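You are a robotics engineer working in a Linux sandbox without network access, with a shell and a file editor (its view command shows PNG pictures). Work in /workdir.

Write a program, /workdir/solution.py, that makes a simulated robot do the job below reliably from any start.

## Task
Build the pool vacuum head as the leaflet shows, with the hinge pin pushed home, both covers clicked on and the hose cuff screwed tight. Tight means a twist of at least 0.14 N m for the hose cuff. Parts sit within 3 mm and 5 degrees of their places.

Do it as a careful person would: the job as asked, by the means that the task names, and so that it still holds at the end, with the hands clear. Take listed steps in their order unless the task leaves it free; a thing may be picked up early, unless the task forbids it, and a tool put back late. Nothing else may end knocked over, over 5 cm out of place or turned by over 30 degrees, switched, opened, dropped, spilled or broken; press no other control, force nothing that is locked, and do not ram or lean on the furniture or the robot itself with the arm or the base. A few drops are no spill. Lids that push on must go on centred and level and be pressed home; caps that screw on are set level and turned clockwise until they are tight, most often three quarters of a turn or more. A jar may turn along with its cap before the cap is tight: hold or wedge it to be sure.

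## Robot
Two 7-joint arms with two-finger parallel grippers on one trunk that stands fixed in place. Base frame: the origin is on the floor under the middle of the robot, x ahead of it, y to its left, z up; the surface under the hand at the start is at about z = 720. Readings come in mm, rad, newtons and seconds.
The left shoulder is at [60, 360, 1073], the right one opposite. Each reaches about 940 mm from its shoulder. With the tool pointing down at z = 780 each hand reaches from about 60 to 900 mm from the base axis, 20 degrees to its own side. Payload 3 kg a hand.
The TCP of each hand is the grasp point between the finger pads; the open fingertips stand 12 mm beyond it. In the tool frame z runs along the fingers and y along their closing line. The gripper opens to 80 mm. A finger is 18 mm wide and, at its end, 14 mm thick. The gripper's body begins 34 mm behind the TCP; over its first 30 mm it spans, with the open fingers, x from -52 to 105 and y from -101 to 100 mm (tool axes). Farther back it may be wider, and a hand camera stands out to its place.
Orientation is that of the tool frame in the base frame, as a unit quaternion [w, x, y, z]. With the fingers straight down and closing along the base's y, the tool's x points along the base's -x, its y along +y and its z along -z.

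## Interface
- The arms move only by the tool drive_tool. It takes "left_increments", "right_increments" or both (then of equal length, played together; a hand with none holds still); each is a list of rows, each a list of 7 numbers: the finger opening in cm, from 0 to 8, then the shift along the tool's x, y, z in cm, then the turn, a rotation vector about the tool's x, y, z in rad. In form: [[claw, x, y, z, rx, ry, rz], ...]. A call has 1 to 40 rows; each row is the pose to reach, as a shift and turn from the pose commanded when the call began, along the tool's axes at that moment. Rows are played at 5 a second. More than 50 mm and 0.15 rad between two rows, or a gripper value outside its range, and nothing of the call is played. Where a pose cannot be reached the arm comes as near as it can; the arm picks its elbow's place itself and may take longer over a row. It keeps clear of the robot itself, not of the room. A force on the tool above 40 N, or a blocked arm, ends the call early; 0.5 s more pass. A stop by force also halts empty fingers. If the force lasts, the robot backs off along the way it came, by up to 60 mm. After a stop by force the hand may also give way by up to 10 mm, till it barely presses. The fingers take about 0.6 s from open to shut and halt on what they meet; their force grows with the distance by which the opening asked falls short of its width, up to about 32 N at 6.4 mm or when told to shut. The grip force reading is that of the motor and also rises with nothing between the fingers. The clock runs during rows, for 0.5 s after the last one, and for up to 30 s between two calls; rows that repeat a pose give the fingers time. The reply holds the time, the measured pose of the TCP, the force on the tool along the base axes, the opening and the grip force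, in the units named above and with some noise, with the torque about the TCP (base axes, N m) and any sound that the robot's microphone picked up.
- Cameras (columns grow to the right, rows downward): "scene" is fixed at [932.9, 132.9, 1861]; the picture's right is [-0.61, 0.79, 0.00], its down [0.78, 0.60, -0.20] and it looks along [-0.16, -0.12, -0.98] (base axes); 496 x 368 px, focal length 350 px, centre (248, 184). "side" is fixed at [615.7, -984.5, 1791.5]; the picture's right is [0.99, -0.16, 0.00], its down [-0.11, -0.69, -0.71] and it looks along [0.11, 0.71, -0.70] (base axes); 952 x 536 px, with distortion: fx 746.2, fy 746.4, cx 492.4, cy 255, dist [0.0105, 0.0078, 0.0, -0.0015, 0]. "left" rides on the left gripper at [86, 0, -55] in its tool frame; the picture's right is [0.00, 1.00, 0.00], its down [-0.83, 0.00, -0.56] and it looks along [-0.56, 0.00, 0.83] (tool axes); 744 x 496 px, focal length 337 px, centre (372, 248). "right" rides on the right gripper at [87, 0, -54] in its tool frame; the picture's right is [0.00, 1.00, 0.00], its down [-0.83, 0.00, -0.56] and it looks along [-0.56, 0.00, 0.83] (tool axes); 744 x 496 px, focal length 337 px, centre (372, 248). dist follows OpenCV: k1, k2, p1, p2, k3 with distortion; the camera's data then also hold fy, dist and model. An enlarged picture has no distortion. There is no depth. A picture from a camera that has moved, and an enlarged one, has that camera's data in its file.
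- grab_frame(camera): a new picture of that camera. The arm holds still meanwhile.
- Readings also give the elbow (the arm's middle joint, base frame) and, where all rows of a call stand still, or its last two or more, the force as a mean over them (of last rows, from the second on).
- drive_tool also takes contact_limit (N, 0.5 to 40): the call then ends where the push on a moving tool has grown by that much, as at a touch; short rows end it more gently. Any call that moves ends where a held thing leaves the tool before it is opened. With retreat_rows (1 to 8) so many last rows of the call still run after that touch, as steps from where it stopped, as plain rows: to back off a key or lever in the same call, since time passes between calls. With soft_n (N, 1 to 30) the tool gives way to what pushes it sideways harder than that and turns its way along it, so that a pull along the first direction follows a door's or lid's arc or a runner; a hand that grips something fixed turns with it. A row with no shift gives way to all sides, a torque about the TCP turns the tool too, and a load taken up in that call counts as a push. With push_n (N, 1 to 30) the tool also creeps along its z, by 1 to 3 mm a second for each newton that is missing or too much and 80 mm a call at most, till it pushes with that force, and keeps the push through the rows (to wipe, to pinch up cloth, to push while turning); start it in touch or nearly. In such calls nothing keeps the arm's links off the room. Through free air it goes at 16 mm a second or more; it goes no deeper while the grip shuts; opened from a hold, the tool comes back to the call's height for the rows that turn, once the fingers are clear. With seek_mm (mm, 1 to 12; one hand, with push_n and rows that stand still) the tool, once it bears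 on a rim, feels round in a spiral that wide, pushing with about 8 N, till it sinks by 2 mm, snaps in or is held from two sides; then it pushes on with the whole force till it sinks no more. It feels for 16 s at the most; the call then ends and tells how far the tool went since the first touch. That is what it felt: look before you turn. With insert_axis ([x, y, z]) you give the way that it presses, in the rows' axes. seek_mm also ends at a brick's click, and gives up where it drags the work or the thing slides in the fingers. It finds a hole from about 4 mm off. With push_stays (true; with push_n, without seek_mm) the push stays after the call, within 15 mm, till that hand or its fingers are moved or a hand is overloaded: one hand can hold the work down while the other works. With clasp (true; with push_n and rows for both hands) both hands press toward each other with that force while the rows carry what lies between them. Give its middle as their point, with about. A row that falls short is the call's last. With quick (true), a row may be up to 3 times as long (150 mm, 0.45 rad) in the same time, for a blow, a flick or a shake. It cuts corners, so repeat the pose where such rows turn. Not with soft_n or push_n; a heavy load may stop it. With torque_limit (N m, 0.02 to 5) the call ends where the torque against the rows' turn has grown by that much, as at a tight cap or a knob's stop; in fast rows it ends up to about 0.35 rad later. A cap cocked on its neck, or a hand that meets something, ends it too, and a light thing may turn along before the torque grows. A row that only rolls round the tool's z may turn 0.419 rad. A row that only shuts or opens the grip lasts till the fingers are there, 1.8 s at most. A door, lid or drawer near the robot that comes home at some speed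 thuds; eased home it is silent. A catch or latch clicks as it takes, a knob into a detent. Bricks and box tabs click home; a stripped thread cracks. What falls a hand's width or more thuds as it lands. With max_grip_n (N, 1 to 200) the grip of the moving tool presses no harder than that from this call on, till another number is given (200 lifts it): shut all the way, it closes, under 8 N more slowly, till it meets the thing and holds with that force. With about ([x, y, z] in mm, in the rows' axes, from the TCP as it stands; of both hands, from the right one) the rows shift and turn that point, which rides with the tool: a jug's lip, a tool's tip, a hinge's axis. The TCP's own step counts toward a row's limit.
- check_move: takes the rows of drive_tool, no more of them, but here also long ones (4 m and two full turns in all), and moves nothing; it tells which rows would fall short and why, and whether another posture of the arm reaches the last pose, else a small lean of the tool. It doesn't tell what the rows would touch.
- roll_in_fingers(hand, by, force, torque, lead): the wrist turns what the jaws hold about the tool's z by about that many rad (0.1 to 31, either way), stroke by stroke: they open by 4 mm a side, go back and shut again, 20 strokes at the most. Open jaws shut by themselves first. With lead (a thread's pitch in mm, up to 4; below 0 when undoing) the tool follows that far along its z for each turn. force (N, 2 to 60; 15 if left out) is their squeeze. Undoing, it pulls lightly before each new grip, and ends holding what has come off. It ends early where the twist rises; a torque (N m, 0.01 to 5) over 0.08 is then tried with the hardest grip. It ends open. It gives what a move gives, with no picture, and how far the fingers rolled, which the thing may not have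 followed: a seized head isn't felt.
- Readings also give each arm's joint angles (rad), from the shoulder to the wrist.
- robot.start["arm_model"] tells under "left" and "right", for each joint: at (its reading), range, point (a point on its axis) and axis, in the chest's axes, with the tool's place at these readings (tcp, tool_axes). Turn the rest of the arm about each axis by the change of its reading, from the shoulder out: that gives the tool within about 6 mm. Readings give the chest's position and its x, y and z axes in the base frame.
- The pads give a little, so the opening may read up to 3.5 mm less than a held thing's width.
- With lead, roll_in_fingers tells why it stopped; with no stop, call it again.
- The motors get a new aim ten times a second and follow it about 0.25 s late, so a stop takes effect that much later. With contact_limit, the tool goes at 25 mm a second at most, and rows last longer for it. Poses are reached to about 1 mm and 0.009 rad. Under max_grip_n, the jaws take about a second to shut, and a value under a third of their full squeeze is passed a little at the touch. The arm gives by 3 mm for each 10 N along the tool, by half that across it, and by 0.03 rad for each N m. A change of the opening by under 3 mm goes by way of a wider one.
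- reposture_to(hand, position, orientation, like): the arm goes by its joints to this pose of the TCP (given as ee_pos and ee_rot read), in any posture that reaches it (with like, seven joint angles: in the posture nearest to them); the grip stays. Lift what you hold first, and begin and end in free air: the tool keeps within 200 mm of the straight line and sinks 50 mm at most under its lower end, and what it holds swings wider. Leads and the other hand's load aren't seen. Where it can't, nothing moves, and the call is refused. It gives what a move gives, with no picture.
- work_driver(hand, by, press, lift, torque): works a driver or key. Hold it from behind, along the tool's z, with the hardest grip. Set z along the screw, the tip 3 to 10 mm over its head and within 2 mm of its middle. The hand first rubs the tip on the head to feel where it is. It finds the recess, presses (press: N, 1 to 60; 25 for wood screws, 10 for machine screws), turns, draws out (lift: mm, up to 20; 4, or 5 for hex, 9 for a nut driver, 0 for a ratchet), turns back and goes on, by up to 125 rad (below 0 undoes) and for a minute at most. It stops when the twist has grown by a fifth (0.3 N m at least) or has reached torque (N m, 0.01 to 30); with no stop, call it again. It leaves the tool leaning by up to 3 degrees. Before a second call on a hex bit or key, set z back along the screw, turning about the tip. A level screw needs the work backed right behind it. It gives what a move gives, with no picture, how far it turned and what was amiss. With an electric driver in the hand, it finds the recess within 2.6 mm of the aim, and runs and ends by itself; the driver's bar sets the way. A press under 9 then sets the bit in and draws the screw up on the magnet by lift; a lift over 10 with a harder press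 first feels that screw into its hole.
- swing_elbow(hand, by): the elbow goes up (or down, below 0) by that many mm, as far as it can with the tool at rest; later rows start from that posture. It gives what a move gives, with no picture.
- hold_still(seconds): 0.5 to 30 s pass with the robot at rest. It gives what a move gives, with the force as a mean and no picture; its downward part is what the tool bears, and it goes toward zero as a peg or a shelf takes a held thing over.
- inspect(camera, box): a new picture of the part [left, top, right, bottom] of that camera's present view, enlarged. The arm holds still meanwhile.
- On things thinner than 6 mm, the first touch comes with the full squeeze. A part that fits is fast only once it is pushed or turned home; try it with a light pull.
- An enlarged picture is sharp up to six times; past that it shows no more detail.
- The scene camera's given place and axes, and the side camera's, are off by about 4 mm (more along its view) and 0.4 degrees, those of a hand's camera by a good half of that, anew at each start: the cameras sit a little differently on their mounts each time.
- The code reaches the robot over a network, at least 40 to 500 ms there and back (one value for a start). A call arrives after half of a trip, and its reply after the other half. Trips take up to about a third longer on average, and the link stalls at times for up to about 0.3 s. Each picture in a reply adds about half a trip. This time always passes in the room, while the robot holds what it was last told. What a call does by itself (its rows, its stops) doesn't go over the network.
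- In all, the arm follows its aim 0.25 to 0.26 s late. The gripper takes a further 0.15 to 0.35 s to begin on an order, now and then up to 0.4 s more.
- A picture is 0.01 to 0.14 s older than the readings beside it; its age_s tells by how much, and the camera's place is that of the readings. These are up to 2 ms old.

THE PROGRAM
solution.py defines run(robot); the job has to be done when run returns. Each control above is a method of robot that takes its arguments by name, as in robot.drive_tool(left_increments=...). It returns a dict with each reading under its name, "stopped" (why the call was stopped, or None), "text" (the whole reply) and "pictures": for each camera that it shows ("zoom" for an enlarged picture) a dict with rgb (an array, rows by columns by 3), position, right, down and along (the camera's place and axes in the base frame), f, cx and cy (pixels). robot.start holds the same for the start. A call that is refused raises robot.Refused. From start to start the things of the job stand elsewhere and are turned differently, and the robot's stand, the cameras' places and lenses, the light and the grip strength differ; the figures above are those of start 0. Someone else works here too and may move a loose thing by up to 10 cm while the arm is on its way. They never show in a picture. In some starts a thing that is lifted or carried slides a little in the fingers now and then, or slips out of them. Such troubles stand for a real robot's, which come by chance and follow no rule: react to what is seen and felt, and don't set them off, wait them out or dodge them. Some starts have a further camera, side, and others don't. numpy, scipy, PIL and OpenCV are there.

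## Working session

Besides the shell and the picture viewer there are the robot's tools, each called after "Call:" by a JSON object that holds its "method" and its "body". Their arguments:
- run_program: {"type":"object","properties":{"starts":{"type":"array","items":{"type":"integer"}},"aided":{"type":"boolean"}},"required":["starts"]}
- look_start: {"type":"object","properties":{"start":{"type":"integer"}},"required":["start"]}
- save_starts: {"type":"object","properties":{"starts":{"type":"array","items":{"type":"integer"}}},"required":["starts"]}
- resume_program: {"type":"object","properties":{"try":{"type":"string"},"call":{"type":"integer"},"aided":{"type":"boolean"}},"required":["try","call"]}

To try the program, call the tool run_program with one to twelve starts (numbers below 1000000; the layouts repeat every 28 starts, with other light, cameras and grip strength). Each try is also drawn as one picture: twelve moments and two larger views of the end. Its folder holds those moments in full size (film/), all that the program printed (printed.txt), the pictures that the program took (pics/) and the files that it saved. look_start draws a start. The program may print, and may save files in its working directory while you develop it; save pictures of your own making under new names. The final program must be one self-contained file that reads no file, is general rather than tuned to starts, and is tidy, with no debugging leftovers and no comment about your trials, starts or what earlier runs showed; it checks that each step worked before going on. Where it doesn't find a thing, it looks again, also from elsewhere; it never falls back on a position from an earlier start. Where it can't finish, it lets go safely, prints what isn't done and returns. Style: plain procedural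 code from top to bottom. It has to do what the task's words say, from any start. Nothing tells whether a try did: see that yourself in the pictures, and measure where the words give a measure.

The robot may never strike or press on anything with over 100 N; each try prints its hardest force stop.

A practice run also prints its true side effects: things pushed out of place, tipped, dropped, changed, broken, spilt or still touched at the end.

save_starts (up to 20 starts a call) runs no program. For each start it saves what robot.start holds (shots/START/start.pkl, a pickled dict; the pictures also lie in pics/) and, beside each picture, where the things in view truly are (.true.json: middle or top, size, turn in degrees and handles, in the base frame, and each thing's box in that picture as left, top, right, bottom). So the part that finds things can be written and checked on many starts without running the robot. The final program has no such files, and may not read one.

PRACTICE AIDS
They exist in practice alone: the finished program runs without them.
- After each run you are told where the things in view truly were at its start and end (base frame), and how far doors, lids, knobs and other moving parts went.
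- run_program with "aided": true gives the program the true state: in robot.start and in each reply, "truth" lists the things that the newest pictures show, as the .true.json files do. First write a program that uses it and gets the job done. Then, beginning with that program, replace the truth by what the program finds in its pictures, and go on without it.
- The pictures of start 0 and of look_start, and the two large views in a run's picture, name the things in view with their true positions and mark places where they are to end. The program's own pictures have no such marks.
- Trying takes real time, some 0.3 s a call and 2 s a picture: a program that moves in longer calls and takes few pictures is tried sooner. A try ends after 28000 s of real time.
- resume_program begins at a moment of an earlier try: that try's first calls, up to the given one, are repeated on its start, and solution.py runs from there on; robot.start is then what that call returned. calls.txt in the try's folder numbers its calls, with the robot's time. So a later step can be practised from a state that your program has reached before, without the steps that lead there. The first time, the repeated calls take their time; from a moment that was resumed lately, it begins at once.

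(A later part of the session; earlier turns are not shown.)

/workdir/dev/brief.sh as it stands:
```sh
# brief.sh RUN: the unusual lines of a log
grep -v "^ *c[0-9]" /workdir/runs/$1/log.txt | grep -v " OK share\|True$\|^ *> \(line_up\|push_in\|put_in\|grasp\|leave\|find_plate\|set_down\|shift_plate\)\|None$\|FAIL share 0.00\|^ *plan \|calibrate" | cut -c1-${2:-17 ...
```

Call:
{"method": "run_program", "body": {"starts": [4,8,9,11,12,13,14,15,17,18,19,20], "aided": true}}

```text
start 4: the program ran to its end; ended at 760 s after 356 calls; force stops 0; side effects: none; picture: runs/027_start4/film.png
truly, at the start (base frame, mm): vacuum head plate middle [738.0, 51.0, 749.0], turned -86.0 degrees; pole handle middle [680.0, -199.0, 733.0], turned -82.0 degrees; hinge pin middle [630.0, -290.0, 730.0], turned -58.0 degrees; vacuum head wheel middle [829.0, -201.0, 748.0], turned -82.0 degrees; ballast weight middle [650.0, 482.0, 728.0], turned -74.0 degrees; vacuum head wheel middle [838.0, -260.0, 748.0], turned -82.0 degrees; ballast weight middle [643.0, 396.0, 728.0], turned -115.0 degrees; vacuum head wheel middle [844.0, -320.0, 748.0], turned -82.0 degrees; ballast weight middle [648.0, 313.0, 728.0], turned -77.0 degrees; vacuum head wheel middle [855.0, -379.0, 748.0], turned -82.0 degrees; ballast weight middle [681.0, 243.0, 728.0], turned -102.0 degrees; wheel cover middle [871.0, 454.0, 730.0], turned -110.0 degrees; wheel cover middle [829.0, 290.0, 730.0], turned -90.0 degrees; hose cuff middle [707.0, -320.0, 748.0], turned -111.0 degrees
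truly, at the end (base frame, mm): vacuum head plate middle [657.0, -8.0, 749.0], turned -89.0 degrees; pole handle middle [715.0, -7.0, 766.0], turned -89.0 degrees; hinge pin middle [657.0, -22.0, 766.0], turned -89.0 degrees; vacuum head wheel middle [602.0, -108.0, 743.0], turned -89.0 degrees; ballast weight middle [656.0, 123.0, 742.0], turned -89.0 degrees; vacuum head wheel middle [601.0, 92.0, 743.0], turned -90.0 degrees; ballast weight middle [658.0, -140.0, 742.0], turned -89.0 degrees; vacuum head wheel middle [710.0, 93.0, 743.0], turned -89.0 degrees; ballast weight middle [658.0, -77.0, 742.0], turned -90.0 degrees; vacuum head wheel middle [713.0, -108.0, 743.0], turned -89.0 degrees; ballast weight middle [656.0, 61.0, 742.0], turned -90.0 degrees; wheel cover middle [656.0, 92.0, 763.0], turned -89.0 degrees; wheel cover middle [658.0, -108.0, 763.0], turned -90.0 degrees; hose cuff middle [605.0, -8.0, 778.0], turned 84.0 degrees; slotted lateral middle [761.0, -552.0, 734.0], turned -87.0 degrees; slotted lateral middle [751.0, -618.0, 734.0], turned -92.0 degrees
pictures 108 calls 356 real 926 failed fits 0 {'drops': 0, 'surveys': 1, 'inspects': 2, 'installs': 14, 'aside': 0, 'pushes': 13, 'giveup': 0, 'short': 0, 'tumbled': 0}

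start 8: the program ran to its end; ended at 802 s after 402 calls; force stops 0; side effects: none; picture: runs/027_start8/film.png
truly, at the start (base frame, mm): vacuum head plate middle [768.0, 62.0, 749.0], turned -97.0 degrees; pole handle middle [668.0, -167.0, 733.0], turned -108.0 degrees; hinge pin middle [613.0, -274.0, 730.0], turned -69.0 degrees; vacuum head wheel middle [835.0, -205.0, 748.0], turned -92.0 degrees; ballast weight middle [663.0, 480.0, 728.0], turned -119.0 degrees; vacuum head wheel middle [833.0, -265.0, 748.0], turned -92.0 degrees; ballast weight middle [621.0, 414.0, 728.0], turned -113.0 degrees; vacuum head wheel middle [828.0, -324.0, 748.0], turned -92.0 degrees; ballast weight middle [624.0, 339.0, 728.0], turned -91.0 degrees; vacuum head wheel middle [828.0, -385.0, 748.0], turned -92.0 degrees; ballast weight middle [603.0, 199.0, 728.0], turned -100.0 degrees; wheel cover middle [838.0, 461.0, 730.0], turned -98.0 degrees; wheel cover middle [785.0, 309.0, 730.0], turned -102.0 degrees; hose cuff middle [719.0, -256.0, 748.0], turned -111.0 degrees; wheel rest middle [831.0, -295.0, 725.0], turned -92.0 degrees
truly, at the end (base frame, mm): vacuum head plate middle [667.0, -16.0, 749.0], turned -93.0 degrees; pole handle middle [725.0, -20.0, 766.0], turned -93.0 degrees; hinge pin middle [666.0, -30.0, 766.0], turned -93.0 degrees; vacuum head wheel middle [607.0, -114.0, 743.0], turned -93.0 degrees; ballast weight middle [660.0, -147.0, 742.0], turned -93.0 degrees; vacuum head wheel middle [617.0, 87.0, 743.0], turned -93.0 degrees; ballast weight middle [670.0, 52.0, 742.0], turned -93.0 degrees; vacuum head wheel middle [717.0, -119.0, 743.0], turned -93.0 degrees; ballast weight middle [673.0, 115.0, 742.0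], turned -93.0 degrees; vacuum head wheel middle [727.0, 82.0, 743.0], turned -93.0 degrees; ballast weight middle [663.0, -85.0, 742.0], turned -93.0 degrees; wheel cover middle [672.0, 84.0, 763.0], turned -93.0 degrees; wheel cover middle [662.0, -116.0, 763.0], turned -93.0 degrees; hose cuff middle [615.0, -14.0, 778.0], turned 81.0 degrees; slotted lateral middle [761.0, -552.0, 734.0], turned -87.0 degrees; slotted lateral middle [751.0, -618.0, 734.0], turned -92.0 degrees
pictures 121 calls 402 real 1015 failed fits 1 {'drops': 1, 'surveys': 2, 'inspects': 3, 'installs': 15, 'aside': 0, 'pushes': 14, 'giveup': 1, 'short': 2, 'tumbled': 1}

start 9: the program ran to its end; ended at 697 s after 367 calls; force stops 0; side effects: none; picture: runs/027_start9/film.png
truly, at the start (base frame, mm): vacuum head plate middle [748.0, 43.0, 749.0], turned -82.0 degrees; pole handle middle [691.0, -192.0, 733.0], turned -95.0 degrees; hinge pin middle [609.0, -297.0, 730.0], turned -67.0 degrees; vacuum head wheel middle [814.0, -224.0, 748.0], turned -69.0 degrees; ballast weight middle [667.0, 434.0, 728.0], turned -79.0 degrees; vacuum head wheel middle [835.0, -281.0, 748.0], turned -69.0 degrees; ballast weight middle [672.0, 359.0, 728.0], turned -88.0 degrees; vacuum head wheel middle [854.0, -337.0, 748.0], turned -69.0 degrees; ballast weight middle [608.0, 301.0, 728.0], turned -83.0 degrees; vacuum head wheel middle [878.0, -393.0, 748.0], turned -69.0 degrees; ballast weight middle [621.0, 233.0, 728.0], turned -95.0 degrees; wheel cover middle [860.0, 428.0, 730.0], turned -93.0 degrees; wheel cover middle [842.0, 296.0, 730.0], turned -91.0 degrees; hose cuff middle [699.0, -287.0, 748.0], turned -57.0 degrees; slotted lateral middle [766.0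, -691.0, 734.0], turned -89.0 degrees; slotted lateral middle [751.0, -618.0, 734.0], turned -92.0 degrees
truly, at the end (base frame, mm): vacuum head plate middle [658.0, -13.0, 749.0], turned -89.0 degrees; pole handle middle [716.0, -12.0, 766.0], turned -89.0 degrees; hinge pin middle [658.0, -28.0, 765.0], turned -88.0 degrees; vacuum head wheel middle [711.0, 89.0, 743.0], turned -89.0 degrees; ballast weight middle [656.0, 56.0, 742.0], turned -89.0 degrees; vacuum head wheel middle [715.0, -111.0, 743.0], turned -89.0 degrees; ballast weight middle [661.0, -144.0, 742.0], turned -89.0 degrees; vacuum head wheel middle [601.0, 86.0, 743.0], turned -89.0 degrees; ballast weight middle [659.0, -82.0, 742.0], turned -89.0 degrees; vacuum head wheel middle [604.0, -113.0, 743.0], turned -89.0 degrees; ballast weight middle [655.0, 118.0, 742.0], turned -88.0 degrees; wheel cover middle [656.0, 87.0, 763.0], turned -89.0 degrees; wheel cover middle [660.0, -113.0, 763.0], turned -89.0 degrees; hose cuff middle [606.0, -14.0, 778.0], turned 154.0 degrees; slotted lateral middle [761.0, -552.0, 734.0], turned -87.0 degrees; slotted lateral middle [751.0, -618.0, 734.0], turned -92.0 degrees
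pictures 113 calls 367 real 917 failed fits 0 {'drops': 0, 'surveys': 1, 'inspects': 3, 'installs': 14, 'aside': 0, 'pushes': 13, 'giveup': 0, 'short': 0, 'tumbled': 0}

start 11: the program ran to its end; ended at 697 s after 368 calls; force stops 0; side effects: none; picture: runs/027_start11/film.png
truly, at the start (base frame, mm): vacuum head plate middle [772.0, 46.0, 749.0], turned -85.0 degrees; pole handle middle [651.0, -157.0, 733.0], turned -98.0 degrees; hinge pin middle [599.0, -253.0, 730.0], turned -86.0 degrees; vacuum head wheel middle [873.0, -199.0, 748.0], turned -97.0 degrees; ballast weight middle [653.0, 471.0, 728.0], turned -59.0 degrees; vacuum head wheel middle [866.0, -259.0, 748.0], turned -97.0 degrees; ballast weight middle [631.0, 360.0, 728.0], turned -80.0 degrees; vacuum head wheel middle [856.0, -318.0, 748.0], turned -97.0 degrees; ballast weight middle [604.0, 312.0, 728.0], turned -77.0 degrees; vacuum head wheel middle [851.0, -378.0, 748.0], turned -97.0 degrees; ballast weight middle [683.0, 280.0, 728.0], turned -132.0 degrees; wheel cover middle [810.0, 436.0, 730.0], turned -82.0 degrees; wheel cover middle [846.0, 302.0, 730.0], turned -80.0 degrees; hose cuff middle [694.0, -236.0, 748.0], turned -97.0 degrees; wheel rest middle [861.0, -289.0, 725.0], turned -97.0 degrees
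truly, at the end (base frame, mm): vacuum head plate middle [656.0, -6.0, 749.0], turned -92.0 degrees; pole handle middle [715.0, -8.0, 766.0], turned -92.0 degrees; hinge pin middle [656.0, -22.0, 765.0], turned -92.0 degrees; vacuum head wheel middle [597.0, -103.0, 743.0], turned -92.0 degrees; ballast weight middle [654.0, -76.0, 742.0], turned -93.0 degrees; vacuum head wheel middle [606.0, 96.0, 743.0], turned -92.0 degrees; ballast weight middle [661.0, 126.0, 742.0], turned -92.0 degrees; vacuum head wheel middle [708.0, -108.0, 743.0], turned -92.0 degrees; ballast weight middle [659.0, 63.0, 742.0], turned -92.0 degrees; vacuum head wheel middle [715.0, 92.0, 743.0], turned -93.0 degrees; ballast weight middle [651.0, -137.0, 742.0], turned -92.0 degrees; wheel cover middle [652.0, -106.0, 763.0], turned -92.0 degrees; wheel cover middle [660.0, 94.0, 763.0], turned -92.0 degrees; hose cuff middle [605.0, -4.0, 778.0], turned 95.0 degrees; slotted lateral middle [761.0, -552.0, 734.0], turned -87.0 degrees; slotted lateral middle [751.0, -618.0, 734.0], turned -92.0 degrees
pictures 112 calls 368 real 892 failed fits 0 {'drops': 1, 'surveys': 1, 'inspects': 2, 'installs': 14, 'aside': 0, 'pushes': 13, 'giveup': 0, 'short': 1, 'tumbled': 0}

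start 12: the program ran to its end; ended at 828 s after 356 calls; force stops 0; side effects: none; picture: runs/027_start12/film.png
truly, at the start (base frame, mm): vacuum head plate middle [749.0, 60.0, 749.0], turned -88.0 degrees; pole handle middle [652.0, -154.0, 733.0], turned -88.0 degrees; hinge pin middle [658.0, -306.0, 730.0], turned -67.0 degrees; vacuum head wheel middle [841.0, -212.0, 748.0], turned -71.0 degrees; ballast weight middle [682.0, 470.0, 728.0], turned -92.0 degrees; vacuum head wheel middle [861.0, -268.0, 748.0], turned -71.0 degrees; ballast weight middle [647.0, 402.0, 728.0], turned -120.0 degrees; vacuum head wheel middle [879.0, -326.0, 748.0], turned -71.0 degrees; ballast weight middle [634.0, 312.0, 728.0], turned -81.0 degrees; vacuum head wheel middle [901.0, -381.0, 748.0], turned -71.0 degrees; ballast weight middle [643.0, 260.0, 728.0], turned -102.0 degrees; wheel cover middle [828.0, 450.0, 730.0], turned -96.0 degrees; wheel cover middle [846.0, 311.0, 730.0], turned -95.0 degrees; hose cuff middle [712.0, -214.0, 748.0], turned -74.0 degrees; wheel rest middle [870.0, -297.0, 725.0], turned -71.0 degrees; slotted lateral middle [761.0, -552.0, 734.0], turned -87.0 degrees
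truly, at the end (base frame, mm): vacuum head plate middle [659.0, -2.0, 749.0], turned -87.0 degrees; pole handle middle [717.0, 1.0, 766.0], turned -87.0 degrees; hinge pin middle [659.0, -16.0, 766.0], turned -88.0 degrees; vacuum head wheel middle [709.0, 101.0, 743.0], turned -88.0 degrees; ballast weight middle [655.0, 66.0, 742.0], turned -87.0 degrees; vacuum head wheel middle [718.0, -100.0, 743.0], turned -88.0 degrees; ballast weight middle [664.0, -134.0, 742.0], turned -87.0 degrees; vacuum head wheel middle [599.0, 94.0, 743.0], turned -87.0 degrees; ballast weight middle [662.0, -71.0, 742.0], turned -88.0 degrees; vacuum head wheel middle [608.0, -104.0, 743.0], turned -88.0 degrees; ballast weight middle [653.0, 129.0, 742.0], turned -88.0 degrees; wheel cover middle [663.0, -102.0, 763.0], turned -87.0 degrees; wheel cover middle [654.0, 98.0, 763.0], turned -88.0 degrees; hose cuff middle [607.0, -5.0, 778.0], turned 123.0 degrees; slotted lateral middle [761.0, -552.0, 734.0], turned -87.0 degrees; slotted lateral middle [751.0, -618.0, 734.0], turned -92.0 degrees
pictures 108 calls 356 real 1002 failed fits 0 {'drops': 0, 'surveys': 1, 'inspects': 2, 'installs': 14, 'aside': 0, 'pushes': 13, 'giveup': 0, 'short': 1, 'tumbled': 0}

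start 13: the program ran to its end; ended at 871 s after 394 calls; force stops 0; side effects: none; picture: runs/027_start13/film.png
truly, at the start (base frame, mm): vacuum head plate middle [794.0, 43.0, 749.0], turned -77.0 degrees; pole handle middle [719.0, -212.0, 733.0], turned -90.0 degrees; hinge pin middle [614.0, -274.0, 730.0], turned -106.0 degrees; vacuum head wheel middle [908.0, -192.0, 748.0], turned -107.0 degrees; ballast weight middle [640.0, 477.0, 728.0], turned -93.0 degrees; vacuum head wheel middle [891.0, -249.0, 748.0], turned -107.0 degrees; ballast weight middle [659.0, 363.0, 728.0], turned -87.0 degrees; vacuum head wheel middle [871.0, -306.0, 748.0], turned -107.0 degrees; ballast weight middle [679.0, 301.0, 728.0], turned -86.0 degrees; vacuum head wheel middle [856.0, -364.0, 748.0], turned -107.0 degrees; ballast weight middle [619.0, 239.0, 728.0], turned -114.0 degrees; wheel cover middle [833.0, 442.0, 730.0], turned -104.0 degrees; wheel cover middle [845.0, 302.0, 730.0], turned -90.0 degrees; hose cuff middle [740.0, -316.0, 748.0], turned -91.0 degrees; wheel rest middle [881.0, -278.0, 725.0], turned -107.0 degrees; slotted lateral middle [761.0, -552.0, 734.0], turned -87.0 degrees
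truly, at the end (base frame, mm): vacuum head plate middle [659.0, -7.0, 749.0], turned -90.0 degrees; pole handle middle [718.0, -6.0, 766.0], turned -89.0 degrees; hinge pin middle [659.0, -22.0, 765.0], turned -89.0 degrees; vacuum head wheel middle [605.0, -107.0, 743.0], turned -90.0 degrees; ballast weight middle [659.0, -138.0, 742.0], turned -90.0 degrees; vacuum head wheel middle [604.0, 92.0, 743.0], turned -90.0 degrees; ballast weight middle [659.0, -75.0, 742.0], turned -90.0 degrees; vacuum head wheel middle [714.0, -107.0, 743.0], turned -90.0 degrees; ballast weight middle [660.0, 124.0, 742.0], turned 90.0 degrees; vacuum head wheel middle [714.0, 94.0, 743.0], turned -90.0 degrees; ballast weight middle [660.0, 63.0, 742.0], turned -90.0 degrees; wheel cover middle [659.0, -107.0, 763.0], turned -90.0 degrees; wheel cover middle [659.0, 93.0, 763.0], turned -90.0 degrees; hose cuff middle [607.0, -7.0, 778.0], turned 119.0 degrees; slotted lateral middle [761.0, -552.0, 734.0], turned -87.0 degrees; slotted lateral middle [751.0, -618.0, 734.0], turned -92.0 degrees
pictures 122 calls 394 real 994 failed fits 1 {'drops': 1, 'surveys': 2, 'inspects': 4, 'installs': 15, 'aside': 0, 'pushes': 13, 'giveup': 1, 'short': 0, 'tumbled': 1}

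start 14: the program ran to its end; ended at 794 s after 397 calls; force stops 0; side effects: none; picture: runs/027_start14/film.png
truly, at the start (base frame, mm): vacuum head plate middle [801.0, 50.0, 749.0], turned -97.0 degrees; pole handle middle [692.0, -164.0, 733.0], turned -74.0 degrees; hinge pin middle [586.0, -208.0, 730.0], turned -92.0 degrees; vacuum head wheel middle [815.0, -195.0, 748.0], turned -65.0 degrees; ballast weight middle [652.0, 472.0, 728.0], turned -97.0 degrees; vacuum head wheel middle [841.0, -249.0, 748.0], turned -65.0 degrees; ballast weight middle [684.0, 379.0, 728.0], turned -83.0 degrees; vacuum head wheel middle [864.0, -304.0, 748.0], turned -65.0 degrees; ballast weight middle [622.0, 208.0, 728.0], turned -104.0 degrees; vacuum head wheel middle [892.0, -357.0, 748.0], turned -65.0 degrees; ballast weight middle [644.0, 314.0, 728.0], turned -92.0 degrees; wheel cover middle [827.0, 445.0, 730.0], turned -80.0 degrees; wheel cover middle [856.0, 308.0, 730.0], turned -92.0 degrees; hose cuff middle [709.0, -254.0, 748.0], turned -74.0 degrees; wheel rest middle [853.0, -277.0, 725.0], turned -65.0 degrees; slotted lateral middle [761.0, -552.0, 734.0], turned -87.0 degrees
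truly, at the end (base frame, mm): vacuum head plate middle [650.0, -10.0, 749.0], turned -95.0 degrees; pole handle middle [709.0, -15.0, 766.0], turned -95.0 degrees; hinge pin middle [649.0, -25.0, 765.0], turned -96.0 degrees; vacuum head wheel middle [696.0, -114.0, 743.0], turned -94.0 degrees; ballast weight middle [638.0, -140.0, 742.0], turned -95.0 degrees; vacuum head wheel middle [714.0, 84.0, 743.0], turned -95.0 degrees; ballast weight middle [644.0, -79.0, 742.0], turned -95.0 degrees; vacuum head wheel middle [604.0, 93.0, 743.0], turned -95.0 degrees; ballast weight middle [662.0, 120.0, 742.0], turned -95.0 degrees; vacuum head wheel middle [586.0, -105.0, 743.0], turned -95.0 degrees; ballast weight middle [656.0, 59.0, 742.0], turned -95.0 degrees; wheel cover middle [641.0, -110.0, 763.0], turned -95.0 degrees; wheel cover middle [659.0, 89.0, 763.0], turned -95.0 degrees; hose cuff middle [598.0, -6.0, 778.0], turned 116.0 degrees; slotted lateral middle [761.0, -552.0, 734.0], turned -87.0 degrees; slotted lateral middle [751.0, -618.0, 734.0], turned -92.0 degrees
pictures 121 calls 397 real 973 failed fits 1 {'drops': 1, 'surveys': 2, 'inspects': 4, 'installs': 15, 'aside': 0, 'pushes': 13, 'giveup': 1, 'short': 2, 'tumbled': 1}

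start 15: the program ran to its end; ended at 662 s after 358 calls; force stops 0; side effects: none; picture: runs/027_start15/film.png
truly, at the start (base frame, mm): vacuum head plate middle [737.0, 30.0, 749.0], turned -92.0 degrees; pole handle middle [711.0, -186.0, 733.0], turned -112.0 degrees; hinge pin middle [617.0, -287.0, 730.0], turned -69.0 degrees; vacuum head wheel middle [855.0, -185.0, 748.0], turned -89.0 degrees; ballast weight middle [661.0, 447.0, 728.0], turned -82.0 degrees; vacuum head wheel middle [856.0, -245.0, 748.0], turned -89.0 degrees; ballast weight middle [675.0, 359.0, 728.0], turned -88.0 degrees; vacuum head wheel middle [855.0, -305.0, 748.0], turned -89.0 degrees; ballast weight middle [637.0, 306.0, 728.0], turned -89.0 degrees; vacuum head wheel middle [859.0, -365.0, 748.0], turned -89.0 degrees; ballast weight middle [663.0, 261.0, 728.0], turned -73.0 degrees; wheel cover middle [812.0, 418.0, 730.0], turned -97.0 degrees; wheel cover middle [823.0, 255.0, 730.0], turned -93.0 degrees; hose cuff middle [696.0, -324.0, 748.0], turned -74.0 degrees; wheel rest middle [856.0, -275.0, 725.0], turned -89.0 degrees; slotted lateral middle [761.0, -552.0, 734.0], turned -87.0 degrees
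truly, at the end (base frame, mm): vacuum head plate middle [668.0, -4.0, 749.0], turned -93.0 degrees; pole handle middle [727.0, -7.0, 766.0], turned -93.0 degrees; hinge pin middle [667.0, -18.0, 766.0], turned -93.0 degrees; vacuum head wheel middle [607.0, -101.0, 743.0], turned -94.0 degrees; ballast weight middle [661.0, -134.0, 742.0], turned -93.0 degrees; vacuum head wheel middle [619.0, 98.0, 743.0], turned -93.0 degrees; ballast weight middle [671.0, 65.0, 742.0], turned -93.0 degrees; vacuum head wheel middle [717.0, -106.0, 743.0], turned -94.0 degrees; ballast weight middle [675.0, 128.0, 742.0], turned -93.0 degrees; vacuum head wheel middle [728.0, 94.0, 743.0], turned -93.0 degrees; ballast weight middle [664.0, -72.0, 742.0], turned -93.0 degrees; wheel cover middle [663.0, -104.0, 763.0], turned -93.0 degrees; wheel cover middle [673.0, 96.0, 763.0], turned -93.0 degrees; hose cuff middle [616.0, -1.0, 778.0], turned 133.0 degrees; slotted lateral middle [761.0, -552.0, 734.0], turned -87.0 degrees; slotted lateral middle [751.0, -618.0, 734.0], turned -92.0 degrees
pictures 108 calls 358 real 870 failed fits 0 {'drops': 0, 'surveys': 1, 'inspects': 2, 'installs': 14, 'aside': 0, 'pushes': 13, 'giveup': 0, 'short': 1, 'tumbled': 0}

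start 17: the program ran to its end; ended at 800 s after 374 calls; force stops 0; side effects: none; picture: runs/027_start17/film.png
truly, at the start (base frame, mm): vacuum head plate middle [804.0, 26.0, 749.0], turned -90.0 degrees; pole handle middle [641.0, -179.0, 733.0], turned -89.0 degrees; hinge pin middle [608.0, -315.0, 730.0], turned -71.0 degrees; vacuum head wheel middle [836.0, -202.0, 748.0], turned -99.0 degrees; ballast weight middle [674.0, 479.0, 728.0], turned -97.0 degrees; vacuum head wheel middle [826.0, -262.0, 748.0], turned -99.0 degrees; ballast weight middle [629.0, 418.0, 728.0], turned -112.0 degrees; vacuum head wheel middle [814.0, -320.0, 748.0], turned -99.0 degrees; ballast weight middle [682.0, 334.0, 728.0], turned -71.0 degrees; vacuum head wheel middle [806.0, -380.0, 748.0], turned -99.0 degrees; ballast weight middle [648.0, 257.0, 728.0], turned -66.0 degrees; wheel cover middle [849.0, 453.0, 730.0], turned -91.0 degrees; wheel cover middle [829.0, 334.0, 730.0], turned -87.0 degrees; hose cuff middle [715.0, -255.0, 748.0], turned -71.0 degrees; wheel rest middle [820.0, -291.0, 725.0], turned -99.0 degrees
truly, at the end (base frame, mm): vacuum head plate middle [662.0, -9.0, 749.0], turned -91.0 degrees; pole handle middle [721.0, -10.0, 766.0], turned -90.0 degrees; hinge pin middle [662.0, -24.0, 766.0], turned -90.0 degrees; vacuum head wheel middle [606.0, -108.0, 743.0], turned -91.0 degrees; ballast weight middle [662.0, 60.0, 742.0], turned -91.0 degrees; vacuum head wheel middle [608.0, 91.0, 743.0], turned -91.0 degrees; ballast weight middle [661.0, -141.0, 742.0], turned -91.0 degrees; vacuum head wheel middle [716.0, -111.0, 743.0], turned -91.0 degrees; ballast weight middle [664.0, 122.0, 742.0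], turned -91.0 degrees; vacuum head wheel middle [718.0, 89.0, 743.0], turned -91.0 degrees; ballast weight middle [661.0, -79.0, 742.0], turned -91.0 degrees; wheel cover middle [663.0, 91.0, 763.0], turned -91.0 degrees; wheel cover middle [661.0, -109.0, 763.0], turned -91.0 degrees; hose cuff middle [610.0, -9.0, 778.0], turned 124.0 degrees; slotted lateral middle [761.0, -552.0, 734.0], turned -87.0 degrees; slotted lateral middle [751.0, -618.0, 734.0], turned -92.0 degrees
pictures 115 calls 374 real 945 failed fits 0 {'drops': 0, 'surveys': 1, 'inspects': 2, 'installs': 14, 'aside': 0, 'pushes': 16, 'giveup': 0, 'short': 0, 'tumbled': 0}

start 18: the program ran to its end; ended at 752 s after 360 calls; force stops 0; side effects: none; picture: runs/027_start18/film.png
truly, at the start (base frame, mm): vacuum head plate middle [760.0, 64.0, 749.0], turned -82.0 degrees; pole handle middle [652.0, -194.0, 733.0], turned -98.0 degrees; hinge pin middle [648.0, -308.0, 730.0], turned -77.0 degrees; vacuum head wheel middle [828.0, -145.0, 748.0], turned -84.0 degrees; ballast weight middle [627.0, 474.0, 728.0], turned -111.0 degrees; vacuum head wheel middle [834.0, -205.0, 748.0], turned -84.0 degrees; ballast weight middle [625.0, 418.0, 728.0], turned -80.0 degrees; vacuum head wheel middle [837.0, -265.0, 748.0], turned -84.0 degrees; ballast weight middle [625.0, 362.0, 728.0], turned -68.0 degrees; vacuum head wheel middle [846.0, -324.0, 748.0], turned -84.0 degrees; ballast weight middle [653.0, 289.0, 728.0], turned -102.0 degrees; wheel cover middle [862.0, 432.0, 730.0], turned -87.0 degrees; wheel cover middle [835.0, 298.0, 730.0], turned -83.0 degrees; hose cuff middle [727.0, -271.0, 748.0], turned -63.0 degrees; wheel rest middle [836.0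, -235.0, 725.0], turned -84.0 degrees
truly, at the end (base frame, mm): vacuum head plate middle [656.0, -7.0, 749.0], turned -92.0 degrees; pole handle middle [714.0, -8.0, 766.0], turned -92.0 degrees; hinge pin middle [656.0, -21.0, 765.0], turned -91.0 degrees; vacuum head wheel middle [605.0, 96.0, 743.0], turned -93.0 degrees; ballast weight middle [650.0, -137.0, 742.0], turned -92.0 degrees; vacuum head wheel middle [597.0, -104.0, 743.0], turned -92.0 degrees; ballast weight middle [661.0, 125.0, 742.0], turned -92.0 degrees; vacuum head wheel middle [707.0, -108.0, 743.0], turned -93.0 degrees; ballast weight middle [654.0, -76.0, 742.0], turned -92.0 degrees; vacuum head wheel middle [715.0, 92.0, 743.0], turned -92.0 degrees; ballast weight middle [658.0, 63.0, 742.0], turned -92.0 degrees; wheel cover middle [660.0, 93.0, 763.0], turned -92.0 degrees; wheel cover middle [652.0, -106.0, 763.0], turned -92.0 degrees; hose cuff middle [604.0, -4.0, 778.0], turned 130.0 degrees; slotted lateral middle [761.0, -552.0, 734.0], turned -87.0 degrees; slotted lateral middle [751.0, -618.0, 734.0], turned -92.0 degrees
pictures 108 calls 360 real 886 failed fits 0 {'drops': 0, 'surveys': 1, 'inspects': 2, 'installs': 14, 'aside': 0, 'pushes': 13, 'giveup': 0, 'short': 0, 'tumbled': 0}

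start 19: the program ran to its end; ended at 849 s after 405 calls; force stops 0; side effects: none; picture: runs/027_start19/film.png
truly, at the start (base frame, mm): vacuum head plate middle [805.0, 60.0, 749.0], turned -83.0 degrees; pole handle middle [655.0, -194.0, 733.0], turned -100.0 degrees; hinge pin middle [589.0, -307.0, 730.0], turned -88.0 degrees; vacuum head wheel middle [869.0, -196.0, 748.0], turned -99.0 degrees; ballast weight middle [755.0, 497.0, 728.0], turned -95.0 degrees; vacuum head wheel middle [860.0, -255.0, 748.0], turned -99.0 degrees; ballast weight middle [667.0, 418.0, 728.0], turned -83.0 degrees; vacuum head wheel middle [849.0, -314.0, 748.0], turned -99.0 degrees; ballast weight middle [604.0, 310.0, 728.0], turned -79.0 degrees; vacuum head wheel middle [842.0, -374.0, 748.0], turned -99.0 degrees; ballast weight middle [605.0, 164.0, 728.0], turned -92.0 degrees; wheel cover middle [818.0, 402.0, 730.0], turned -92.0 degrees; wheel cover middle [833.0, 288.0, 730.0], turned -91.0 degrees; hose cuff middle [746.0, -295.0, 748.0], turned -67.0 degrees; wheel rest middle [854.0, -284.0, 725.0], turned -99.0 degrees
truly, at the end (base frame, mm): vacuum head plate middle [668.0, -35.0, 749.0], turned -87.0 degrees; pole handle middle [727.0, -32.0, 766.0], turned -87.0 degrees; hinge pin middle [669.0, -50.0, 765.0], turned -86.0 degrees; vacuum head wheel middle [619.0, -137.0, 743.0], turned -87.0 degrees; ballast weight middle [665.0, 34.0, 742.0], turned -87.0 degrees; vacuum head wheel middle [609.0, 62.0, 743.0], turned -87.0 degrees; ballast weight middle [662.0, 97.0, 742.0], turned -87.0 degrees; vacuum head wheel middle [729.0, -133.0, 743.0], turned -87.0 degrees; ballast weight middle [671.0, -103.0, 742.0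], turned -87.0 degrees; vacuum head wheel middle [719.0, 68.0, 743.0], turned -87.0 degrees; ballast weight middle [675.0, -166.0, 742.0], turned 93.0 degrees; wheel cover middle [673.0, -135.0, 763.0], turned -87.0 degrees; wheel cover middle [664.0, 65.0, 763.0], turned -87.0 degrees; hose cuff middle [617.0, -37.0, 778.0], turned 147.0 degrees; slotted lateral middle [761.0, -552.0, 734.0], turned -87.0 degrees; slotted lateral middle [751.0, -618.0, 734.0], turned -92.0 degrees
pictures 124 calls 405 real 1022 failed fits 1 {'drops': 1, 'surveys': 2, 'inspects': 3, 'installs': 15, 'aside': 0, 'pushes': 15, 'giveup': 1, 'short': 2, 'tumbled': 1}

start 20: the program ran to its end; ended at 1655 s after 693 calls; force stops 0; side effects: none; picture: runs/027_start20/film.png
truly, at the start (base frame, mm): vacuum head plate middle [815.0, 28.0, 749.0], turned -92.0 degrees; pole handle middle [683.0, -165.0, 733.0], turned -94.0 degrees; hinge pin middle [626.0, -238.0, 730.0], turned -93.0 degrees; vacuum head wheel middle [839.0, -202.0, 748.0], turned -89.0 degrees; ballast weight middle [611.0, 444.0, 728.0], turned -93.0 degrees; vacuum head wheel middle [841.0, -262.0, 748.0], turned -89.0 degrees; ballast weight middle [656.0, 381.0, 728.0], turned -65.0 degrees; vacuum head wheel middle [840.0, -322.0, 748.0], turned -89.0 degrees; ballast weight middle [643.0, 308.0, 728.0], turned -111.0 degrees; vacuum head wheel middle [843.0, -382.0, 748.0], turned -89.0 degrees; ballast weight middle [667.0, 222.0, 728.0], turned -106.0 degrees; wheel cover middle [800.0, 416.0, 730.0], turned -100.0 degrees; wheel cover middle [857.0, 274.0, 730.0], turned -87.0 degrees; hose cuff middle [708.0, -306.0, 748.0], turned -122.0 degrees; wheel rest middle [840.0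, -292.0, 725.0], turned -89.0 degrees
truly, at the end (base frame, mm): vacuum head plate middle [661.0, -12.0, 749.0], turned -92.0 degrees; pole handle middle [720.0, -14.0, 766.0], turned -92.0 degrees; hinge pin middle [661.0, -27.0, 766.0], turned -91.0 degrees; vacuum head wheel middle [603.0, -110.0, 743.0], turned -92.0 degrees; ballast weight middle [664.0, 56.0, 742.0], turned -92.0 degrees; vacuum head wheel middle [610.0, 88.0, 743.0], turned -92.0 degrees; ballast weight middle [665.0, 118.0, 742.0], turned -92.0 degrees; vacuum head wheel middle [719.0, 85.0, 743.0], turned -92.0 degrees; ballast weight middle [656.0, -143.0, 742.0], turned -92.0 degrees; vacuum head wheel middle [713.0, -114.0, 743.0], turned -92.0 degrees; ballast weight middle [659.0, -81.0, 742.0], turned -92.0 degrees; wheel cover middle [799.0, 413.0, 730.0], turned -99.0 degrees; wheel cover middle [899.0, 273.0, 730.0], turned -78.0 degrees; hose cuff middle [708.0, -306.0, 748.0], turned -122.0 degrees; slotted lateral middle [761.0, -552.0, 734.0], turned -87.0 degrees; slotted lateral middle [751.0, -618.0, 734.0], turned -92.0 degrees
Not done: cannot find the cover
pictures 268 calls 693 real 1630 failed fits 56 {'drops': 1, 'surveys': 6, 'inspects': 6, 'installs': 14, 'aside': 1, 'pushes': 16, 'giveup': 2, 'short': 3, 'tumbled': 47}
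```

```bash
cd /workdir; sh dev/brief.sh 027_start20 190 | grep -v "inspect\|> survey\|> find_tumbled" | awk '/install \(.cover/{f=1} f{print; n++} n>40{exit}'; for s in 8 11 13 14 19 20; do grep -h -B3 "left the tool" runs/027_start$s/log.txt | cut -c1-150 | tail -4; done
```

```text
> install ('cover', (0, -100, 32.1), 0, 'real 827 s')
  < put_in False
  > give_up 
      p[116] cover table FAIL share 0.39* col 0.63 moved [ 1.5 -9.7  0.  -0.  -0.   9.3]  true_err [-39.4  -7.9   0.3]
      p[117] cover table FAIL share 0.39* col 0.97 moved [ 0.3 -5.  -0.   0.  -0.   8.2]  true_err [-40.7  -3.3   0.3]
      < find_tumbled False [118, 119] 0.70*/0.70/0.29/0.21/0.14/0.22/0.26/0.22/0.26 [900.  273.9 720.2   0.1  -0.1  12.4] true_err [1.  0.9 0.7] 13s
      < find_tumbled True [120, 121, 122] 0.78*/0.78/0.21/0.83/0.78/0.83/0.83/0.31/0.19 [799.4 413.7 720.7   0.4  -0.2 170.8] true_err [0.4 0.6 1.2] 19s
      < find_tumbled False [123, 124] 0.66*/0.22/0.25/0.21/0.29/0.14/0.20/0.29 [ 900.   273.9  720.1   -0.     0.1 -167.6] true_err [1.  0.8 0.6] 14s
      < find_tumbled False [125, 126, 127] 0.80/0.21/0.18/0.86*/0.22/0.12/0.21/0.16 [ 899.9  273.8  724.5   19.4 -178.8   -0.3] true_err [  0.9   0.8 -16. ] 20s
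      < find_tumbled False [128, 129] 0.18/0.15/0.29*/0.12/0.20/0.25/0.25/0.19 [ 887.   304.8  774.3 -104.9   99.    50.4] true_err [-13.4  39.4  37.1] 11s
      < find_tumbled False [130, 131] 0.22* [ 845.8  325.2  782.9  -79.7 -124.7  -38.7] true_err [-54.5  58.8  44.9] 9s
      < find_tumbled False [132, 133] 0.24/0.17/0.16/0.31/0.77*/0.13/0.22/0.21 [ 900.   274.   724.4   19.5 -178.9   -0.4] true_err [  0.9   1.  -16.1] 12s
      < find_tumbled False [138, 139] 0.70*/0.70/0.23/0.27/0.17/0.26/0.70/0.26/0.23 [900.1 273.8 720.3   0.1  -0.   12.4] true_err [1.1 0.8 0.8] 12s
      < find_tumbled False [140, 141] 0.71*/0.27/0.35/0.34/0.24/0.27/0.25/0.17 [ 900.   273.8  720.3    0.1    0.  -167.6] true_err [1.  0.7 0.8] 14s
      < find_tumbled False [142, 143, 144] 0.13/0.18/0.15/0.28/0.88*/0.28/0.23/0.32 [ 899.9  273.8  724.7   19.5 -178.7   -0.4] true_err [  0.8   0.8 -15.8] 17s
      < find_tumbled False [145, 146] 0.11/0.23/0.32*/0.13/0.27/0.27/0.12/0.17 [863.6 287.9 790.4 -96.8 117.8  52.2] true_err [-36.9  21.8  52.6] 12s
      < find_tumbled False [151, 152] 0.70/0.70/0.17/0.73*/0.29/0.26/0.22/0.25/0.61 [899.8 273.7 724.5 -19.5 178.9   0. ] true_err [  0.8   0.7 -16. ] 12s
      < find_tumbled False [153, 154] 0.70/0.16/0.70/0.26/0.17/0.72*/0.20/0.29 [900.7 274.2 724.5 -19.8 178.7   0.3] true_err [  1.8   1.2 -16. ] 12s
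    < survey lacking ['cover'] plate[660 -12 754] cuff[ 707 -305  748] cover[799 414 731]
  < find_tumbled False [160, 161] 0.70*/0.70/0.17/0.24/0.18/0.16/0.22/0.70/0.28 [900.  273.9 720.1   0.1  -0.   12.4] true_err [1.  0.9 0.6] 12s
  < find_tumbled False [162, 163] 0.66*/0.24/0.23/0.24/0.19/0.16/0.22/0.27 [ 899.8  273.7  720.4    0.     0.1 -167.6] true_err [0.8 0.7 0.9] 11s
  < find_tumbled False [164, 165, 166] 0.80*/0.25/0.20/0.14/0.23/0.15/0.15/0.19 [ 900.   273.7  720.3   -0.2    0.  -167.6] true_err [1.  0.7 0.8] 16s
  < find_tumbled False [167, 168] 0.16/0.33/0.18/0.34*/0.20/0.18/0.23/0.25 [ 858.5  305.8  781.6 -111.4   93.8   50. ] true_err [-42.3  40.   44.3] 11s
  < find_tumbled False [169, 170] 0.32*/0.28/0.23/0.17 [ 851.4  319.3  779.3  -78.8 -115.4  -40.6] true_err [-49.4  53.8  42.1] 8s
  < find_tumbled False [175, 176] 0.72*/0.72/0.27/0.24 [900.1 273.8 720.1   0.   -0.   12.4] true_err [1.1 0.8 0.6] 10s
  < find_tumbled False [177, 178] 0.32/0.82*/0.29/0.53/0.20/0.22/0.21/0.21 [ 900.2  273.9  720.2   -0.     0.2 -167.6] true_err [1.2 0.8 0.7] 11s
  < find_tumbled False [179, 180] 0.16/0.16/0.12/0.15/0.19/0.84*/0.29/0.24 [899.9 273.7 724.2 178.9  19.5  -0.1] true_err [  0.8   0.7 -16.3] 11s
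  < find_tumbled False [185, 186] 0.73*/0.73/0.20/0.25/0.29/0.19/0.13/0.23/0.16 [900.1 274.  720.    0.   -0.1  12.4] true_err [1.1 1.  0.5] 11s
  < find_tumbled False [187, 188] 0.71*/0.18/0.24/0.17/0.23/0.25/0.15/0.26 [ 899.9  273.8  720.1    0.1    0.1 -167.5] true_err [0.9 0.7 0.6] 11s
< survey lacking ['cover'] plate[660 -12 754] cuff[ 707 -305  748] cover[800 414 731]
  < find_tumbled False [194, 195] 0.70/0.71*/0.16/0.15/0.70/0.27/0.10/0.21/0.30 [ 900.   273.8  719.9    0.1    0.1 -167.6] true_err [1.  0.8 0.4] 12s
  < find_tumbled False [196, 197] 0.67*/0.17/0.14/0.46/0.23/0.24/0.14/0.24 [ 899.8  273.7  720.2    0.1    0.1 -167.6] true_err [0.8 0.7 0.7] 11s
  < find_tumbled False [198, 199, 200] 0.79/0.24/0.20/0.12/0.20/0.30/0.22/0.84* [ 899.7  273.8  724.6   19.4 -178.7   -0.3] true_err [  0.7   0.8 -15.9] 15s
  < find_tumbled False [201, 202] 0.19/0.20/0.19/0.32*/0.24/0.22/0.30/0.13 [ 890.3  287.9  786.2  -22.9 -153.5  -56.2] true_err [-10.2  21.8  48.4] 10s
  < find_tumbled False [203, 204] 0.33*/0.23/0.11/0.15 [865.3 353.4 803.2 -92.8 -79.3 -34. ] true_err [ 64.3 -50.6  68.2] 9s
  < find_tumbled False [209, 210] 0.70*/0.70/0.26/0.18/0.15/0.31/0.35/0.29 [899.9 274.  720.3   0.1  -0.   12.4] true_err [0.9 1.  0.8] 11s
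  < find_tumbled False [211, 212] 0.71/0.21/0.36/0.16/0.17/0.74* [899.9 273.8 724.3 -19.5 178.8  -0. ] true_err [  1.    0.8 -16.2] 9s
  < find_tumbled False [213, 214, 215] 0.26/0.26/0.16/0.27*/0.24/0.18/0.12/0.21 [ 875.7  265.8  763.4 -107.1  -18.4    3.8] true_err [-25.4   2.5  30. ] 14s
  < find_tumbled False [216, 217] 0.12/0.27/0.18/0.17/0.76*/0.25/0.17/0.31 [900.3 273.4 719.4  -0.3  -0.2  12.5] true_err [ 1.2  0.5 -0.1] 10s
  < find_tumbled False [222, 223] 0.73*/0.73/0.18/0.17/0.23/0.25/0.22/0.26 [900.2 273.9 720.    0.1  -0.   12.4] true_err [1.2 0.9 0.5] 11s
  < find_tumbled False [224, 225] 0.69*/0.26/0.19/0.24/0.13/0.27/0.34/0.17 [ 899.8  274.   720.4   -0.     0.2 -167.6] true_err [0.8 0.9 0.9] 13s
  < grasp True
  > put_in 
    c243 t465 l 5 [627.1, 339.2, 754.0] gap 19.7 F [-0.3, -0.5, -1.3] Tz -0.03   
    c244 t468 l 12 [660.0, 115.2, 807.9] gap 0.0 F [0.7, 0.7, -1.7] Tz 0.01  STOP  the held thing left the tool; the comma 
  < put_in True
  > leave 
    c185 t351 l 4 [658.2, -137.4, 752.7] gap 27.3 F [-0.9, 0.6, -0.3] Tz 0.0   
    c186 t352 l 6 [659.9, -139.2, 766.9] gap 26.3 F [1.2, 0.0, 0.3] Tz -0.01  STOP  the held thing left the tool; the comma 
  < grasp True
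  > put_in 
    c193 t413 l 5 [678.1, 298.8, 755.3] gap 55.5 F [1.1, 0.0, -1.2] Tz 0.0   
    c194 t415 l 16 [670.2, 154.6, 811.9] gap 0.0 F [-0.7, -1.0, 1.0] Tz 0.04  STOP  the held thing left the tool; the comma 
    c215 t421 l 4 [620.2, 207.4, 739.1] gap 19.9 F [-0.1, 1.3, 0.9] Tz 0.02   
  < grasp True
  > put_in 
    c216 t423 l 5 [620.2, 207.5, 755.2] gap 0.2 F [0.4, -0.8, -0.5] Tz 0.03  STOP  the held thing left the tool; the comma 
  < grasp True
  > put_in 
    c170 t353 r 5 [862.6, -193.5, 780.7] gap 19.1 F [0.8, -0.4, -0.3] Tz 0.0   
    c171 t355 r 13 [754.7, -168.9, 839.6] gap 0.3 F [-0.7, -0.4, 1.2] Tz 0.0  STOP  the held thing left the tool; the comma 
  < grasp True
  > put_in 
    c348 t668 l 5 [801.5, 416.4, 756.4] gap 13.5 F [-0.5, -0.8, -1.0] Tz 0.02   
    c349 t670 l 21 [771.4, 304.0, 815.8] gap 0.2 F [-0.1, -0.9, 0.5] Tz 0.01  STOP  the held thing left the tool; the comma 
```

```bash
cd /workdir && awk '/install \(.cover/{f=1} f{print; n++} n>32{exit}' runs/027_start20/log.txt | cut -c1-170;  python dev/show.py 027_start20 -r 114 116 118 119
```

```text
> install ('cover', (0, -100, 32.1), 0, 'real 827 s')
  > grasp 
    plan cover [801.6 416.5 730.3] left cost 0.9 grip [  0.    0.  -20.5   0.    0.    0. ]
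    c340 t656 r 17 [450.2, -419.8, 1000.3] gap 69.6 F [0.5, 0.2, 0.5] Tz 0.0   
    c341 t659 l 14 [800.9, 414.4, 834.0] gap 28.5 F [0.1, 0.1, -0.6] Tz 0.04   
    p[114] cover table OK share 0.91* col 0.96 moved [ 0.2  0.3  0.   0.   0.  -0.1]  true_err [1.3 0.3 0.3]
    c343 t661 l 4 [802.3, 417.3, 763.2] gap 28.5 F [0.4, -0.5, 0.4] Tz 0.01   
    p[115] cover table OK share 0.92* col 0.96 moved [ 0.1  0.3  0.2 -0.  -0.  -0. ]  true_err [1.2 0.  0.5]
    c345 t663 l 3 [801.6, 416.9, 763.2] gap 28.5 F [0.5, 0.1, -0.2] Tz 0.03   
    c346 t665 l 3 [801.6, 416.2, 740.0] gap 28.5 F [0.0, -0.5, 0.1] Tz 0.02 {'contact_limit': 5}  
    c347 t666 l 4 [801.6, 416.2, 740.0] gap 13.5 F [0.2, 0.3, 1.2] Tz 0.0   
  < grasp True
  > put_in 
    c348 t668 l 5 [801.5, 416.4, 756.4] gap 13.5 F [-0.5, -0.8, -1.0] Tz 0.02   
    c349 t670 l 21 [771.4, 304.0, 815.8] gap 0.2 F [-0.1, -0.9, 0.5] Tz 0.01  STOP  the held thing left the tool; the comma 
  < put_in False
  > give_up 
    > set_down 
      c350 t672 l 4 [771.8, 308.3, 814.8] gap 28.1 F [0.2, -0.2, 0.1] Tz -0.03   
      c351 t674 l 6 [771.6, 307.9, 860.2] gap 28.1 F [0.4, 0.0, 0.0] Tz 0.0   
    < set_down None
    > survey 
      c352 t676 l 8 [640.1, 260.1, 1009.6] gap 28.1 F [-0.2, -0.4, 0.0] Tz 0.0   
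      c354 t679 r 10 [641.8, -259.2, 1010.0] gap 69.6 F [-0.5, -0.3, 0.5] Tz -0.04   
      p[116] plate table OK share 0.82* col 0.93 moved [ 1.3 -0.3 -0.  -0.1  0.1  0.2]  true_err [0.5 0.  0. ]
      p[116] cuff table FAIL share 0.00* col 0.00 moved [0. 0. 0. 0. 0. 0.]  true_err [-1.   1.  -0.1]
      p[117] cuff table OK share 0.76* col 1.00 moved [ 0.2 -0.3  0.   0.  -0.  -0. ]  true_err [-0.8  0.7 -0.1]
      p[116] cover table FAIL share 0.39* col 0.63 moved [ 1.5 -9.7  0.  -0.  -0.   9.3]  true_err [-39.4  -7.9   0.3]
      p[117] cover table FAIL share 0.39* col 0.97 moved [ 0.3 -5.  -0.   0.  -0.   8.2]  true_err [-40.7  -3.3   0.3]
      > find_tumbled cover [900.3 273.9 730.3]
        c356 t684 r 10 [449.8, -419.2, 999.6] gap 69.6 F [-0.3, 0.2, 0.8] Tz -0.02   
        c357 t687 l 10 [763.2, 352.1, 958.7] gap 28.1 F [1.0, 0.5, -0.5] Tz -0.02   
        c359 t691 l 16 [779.6, 171.3, 958.4] gap 28.1 F [-0.4, 0.1, -0.4] Tz 0.03   
```

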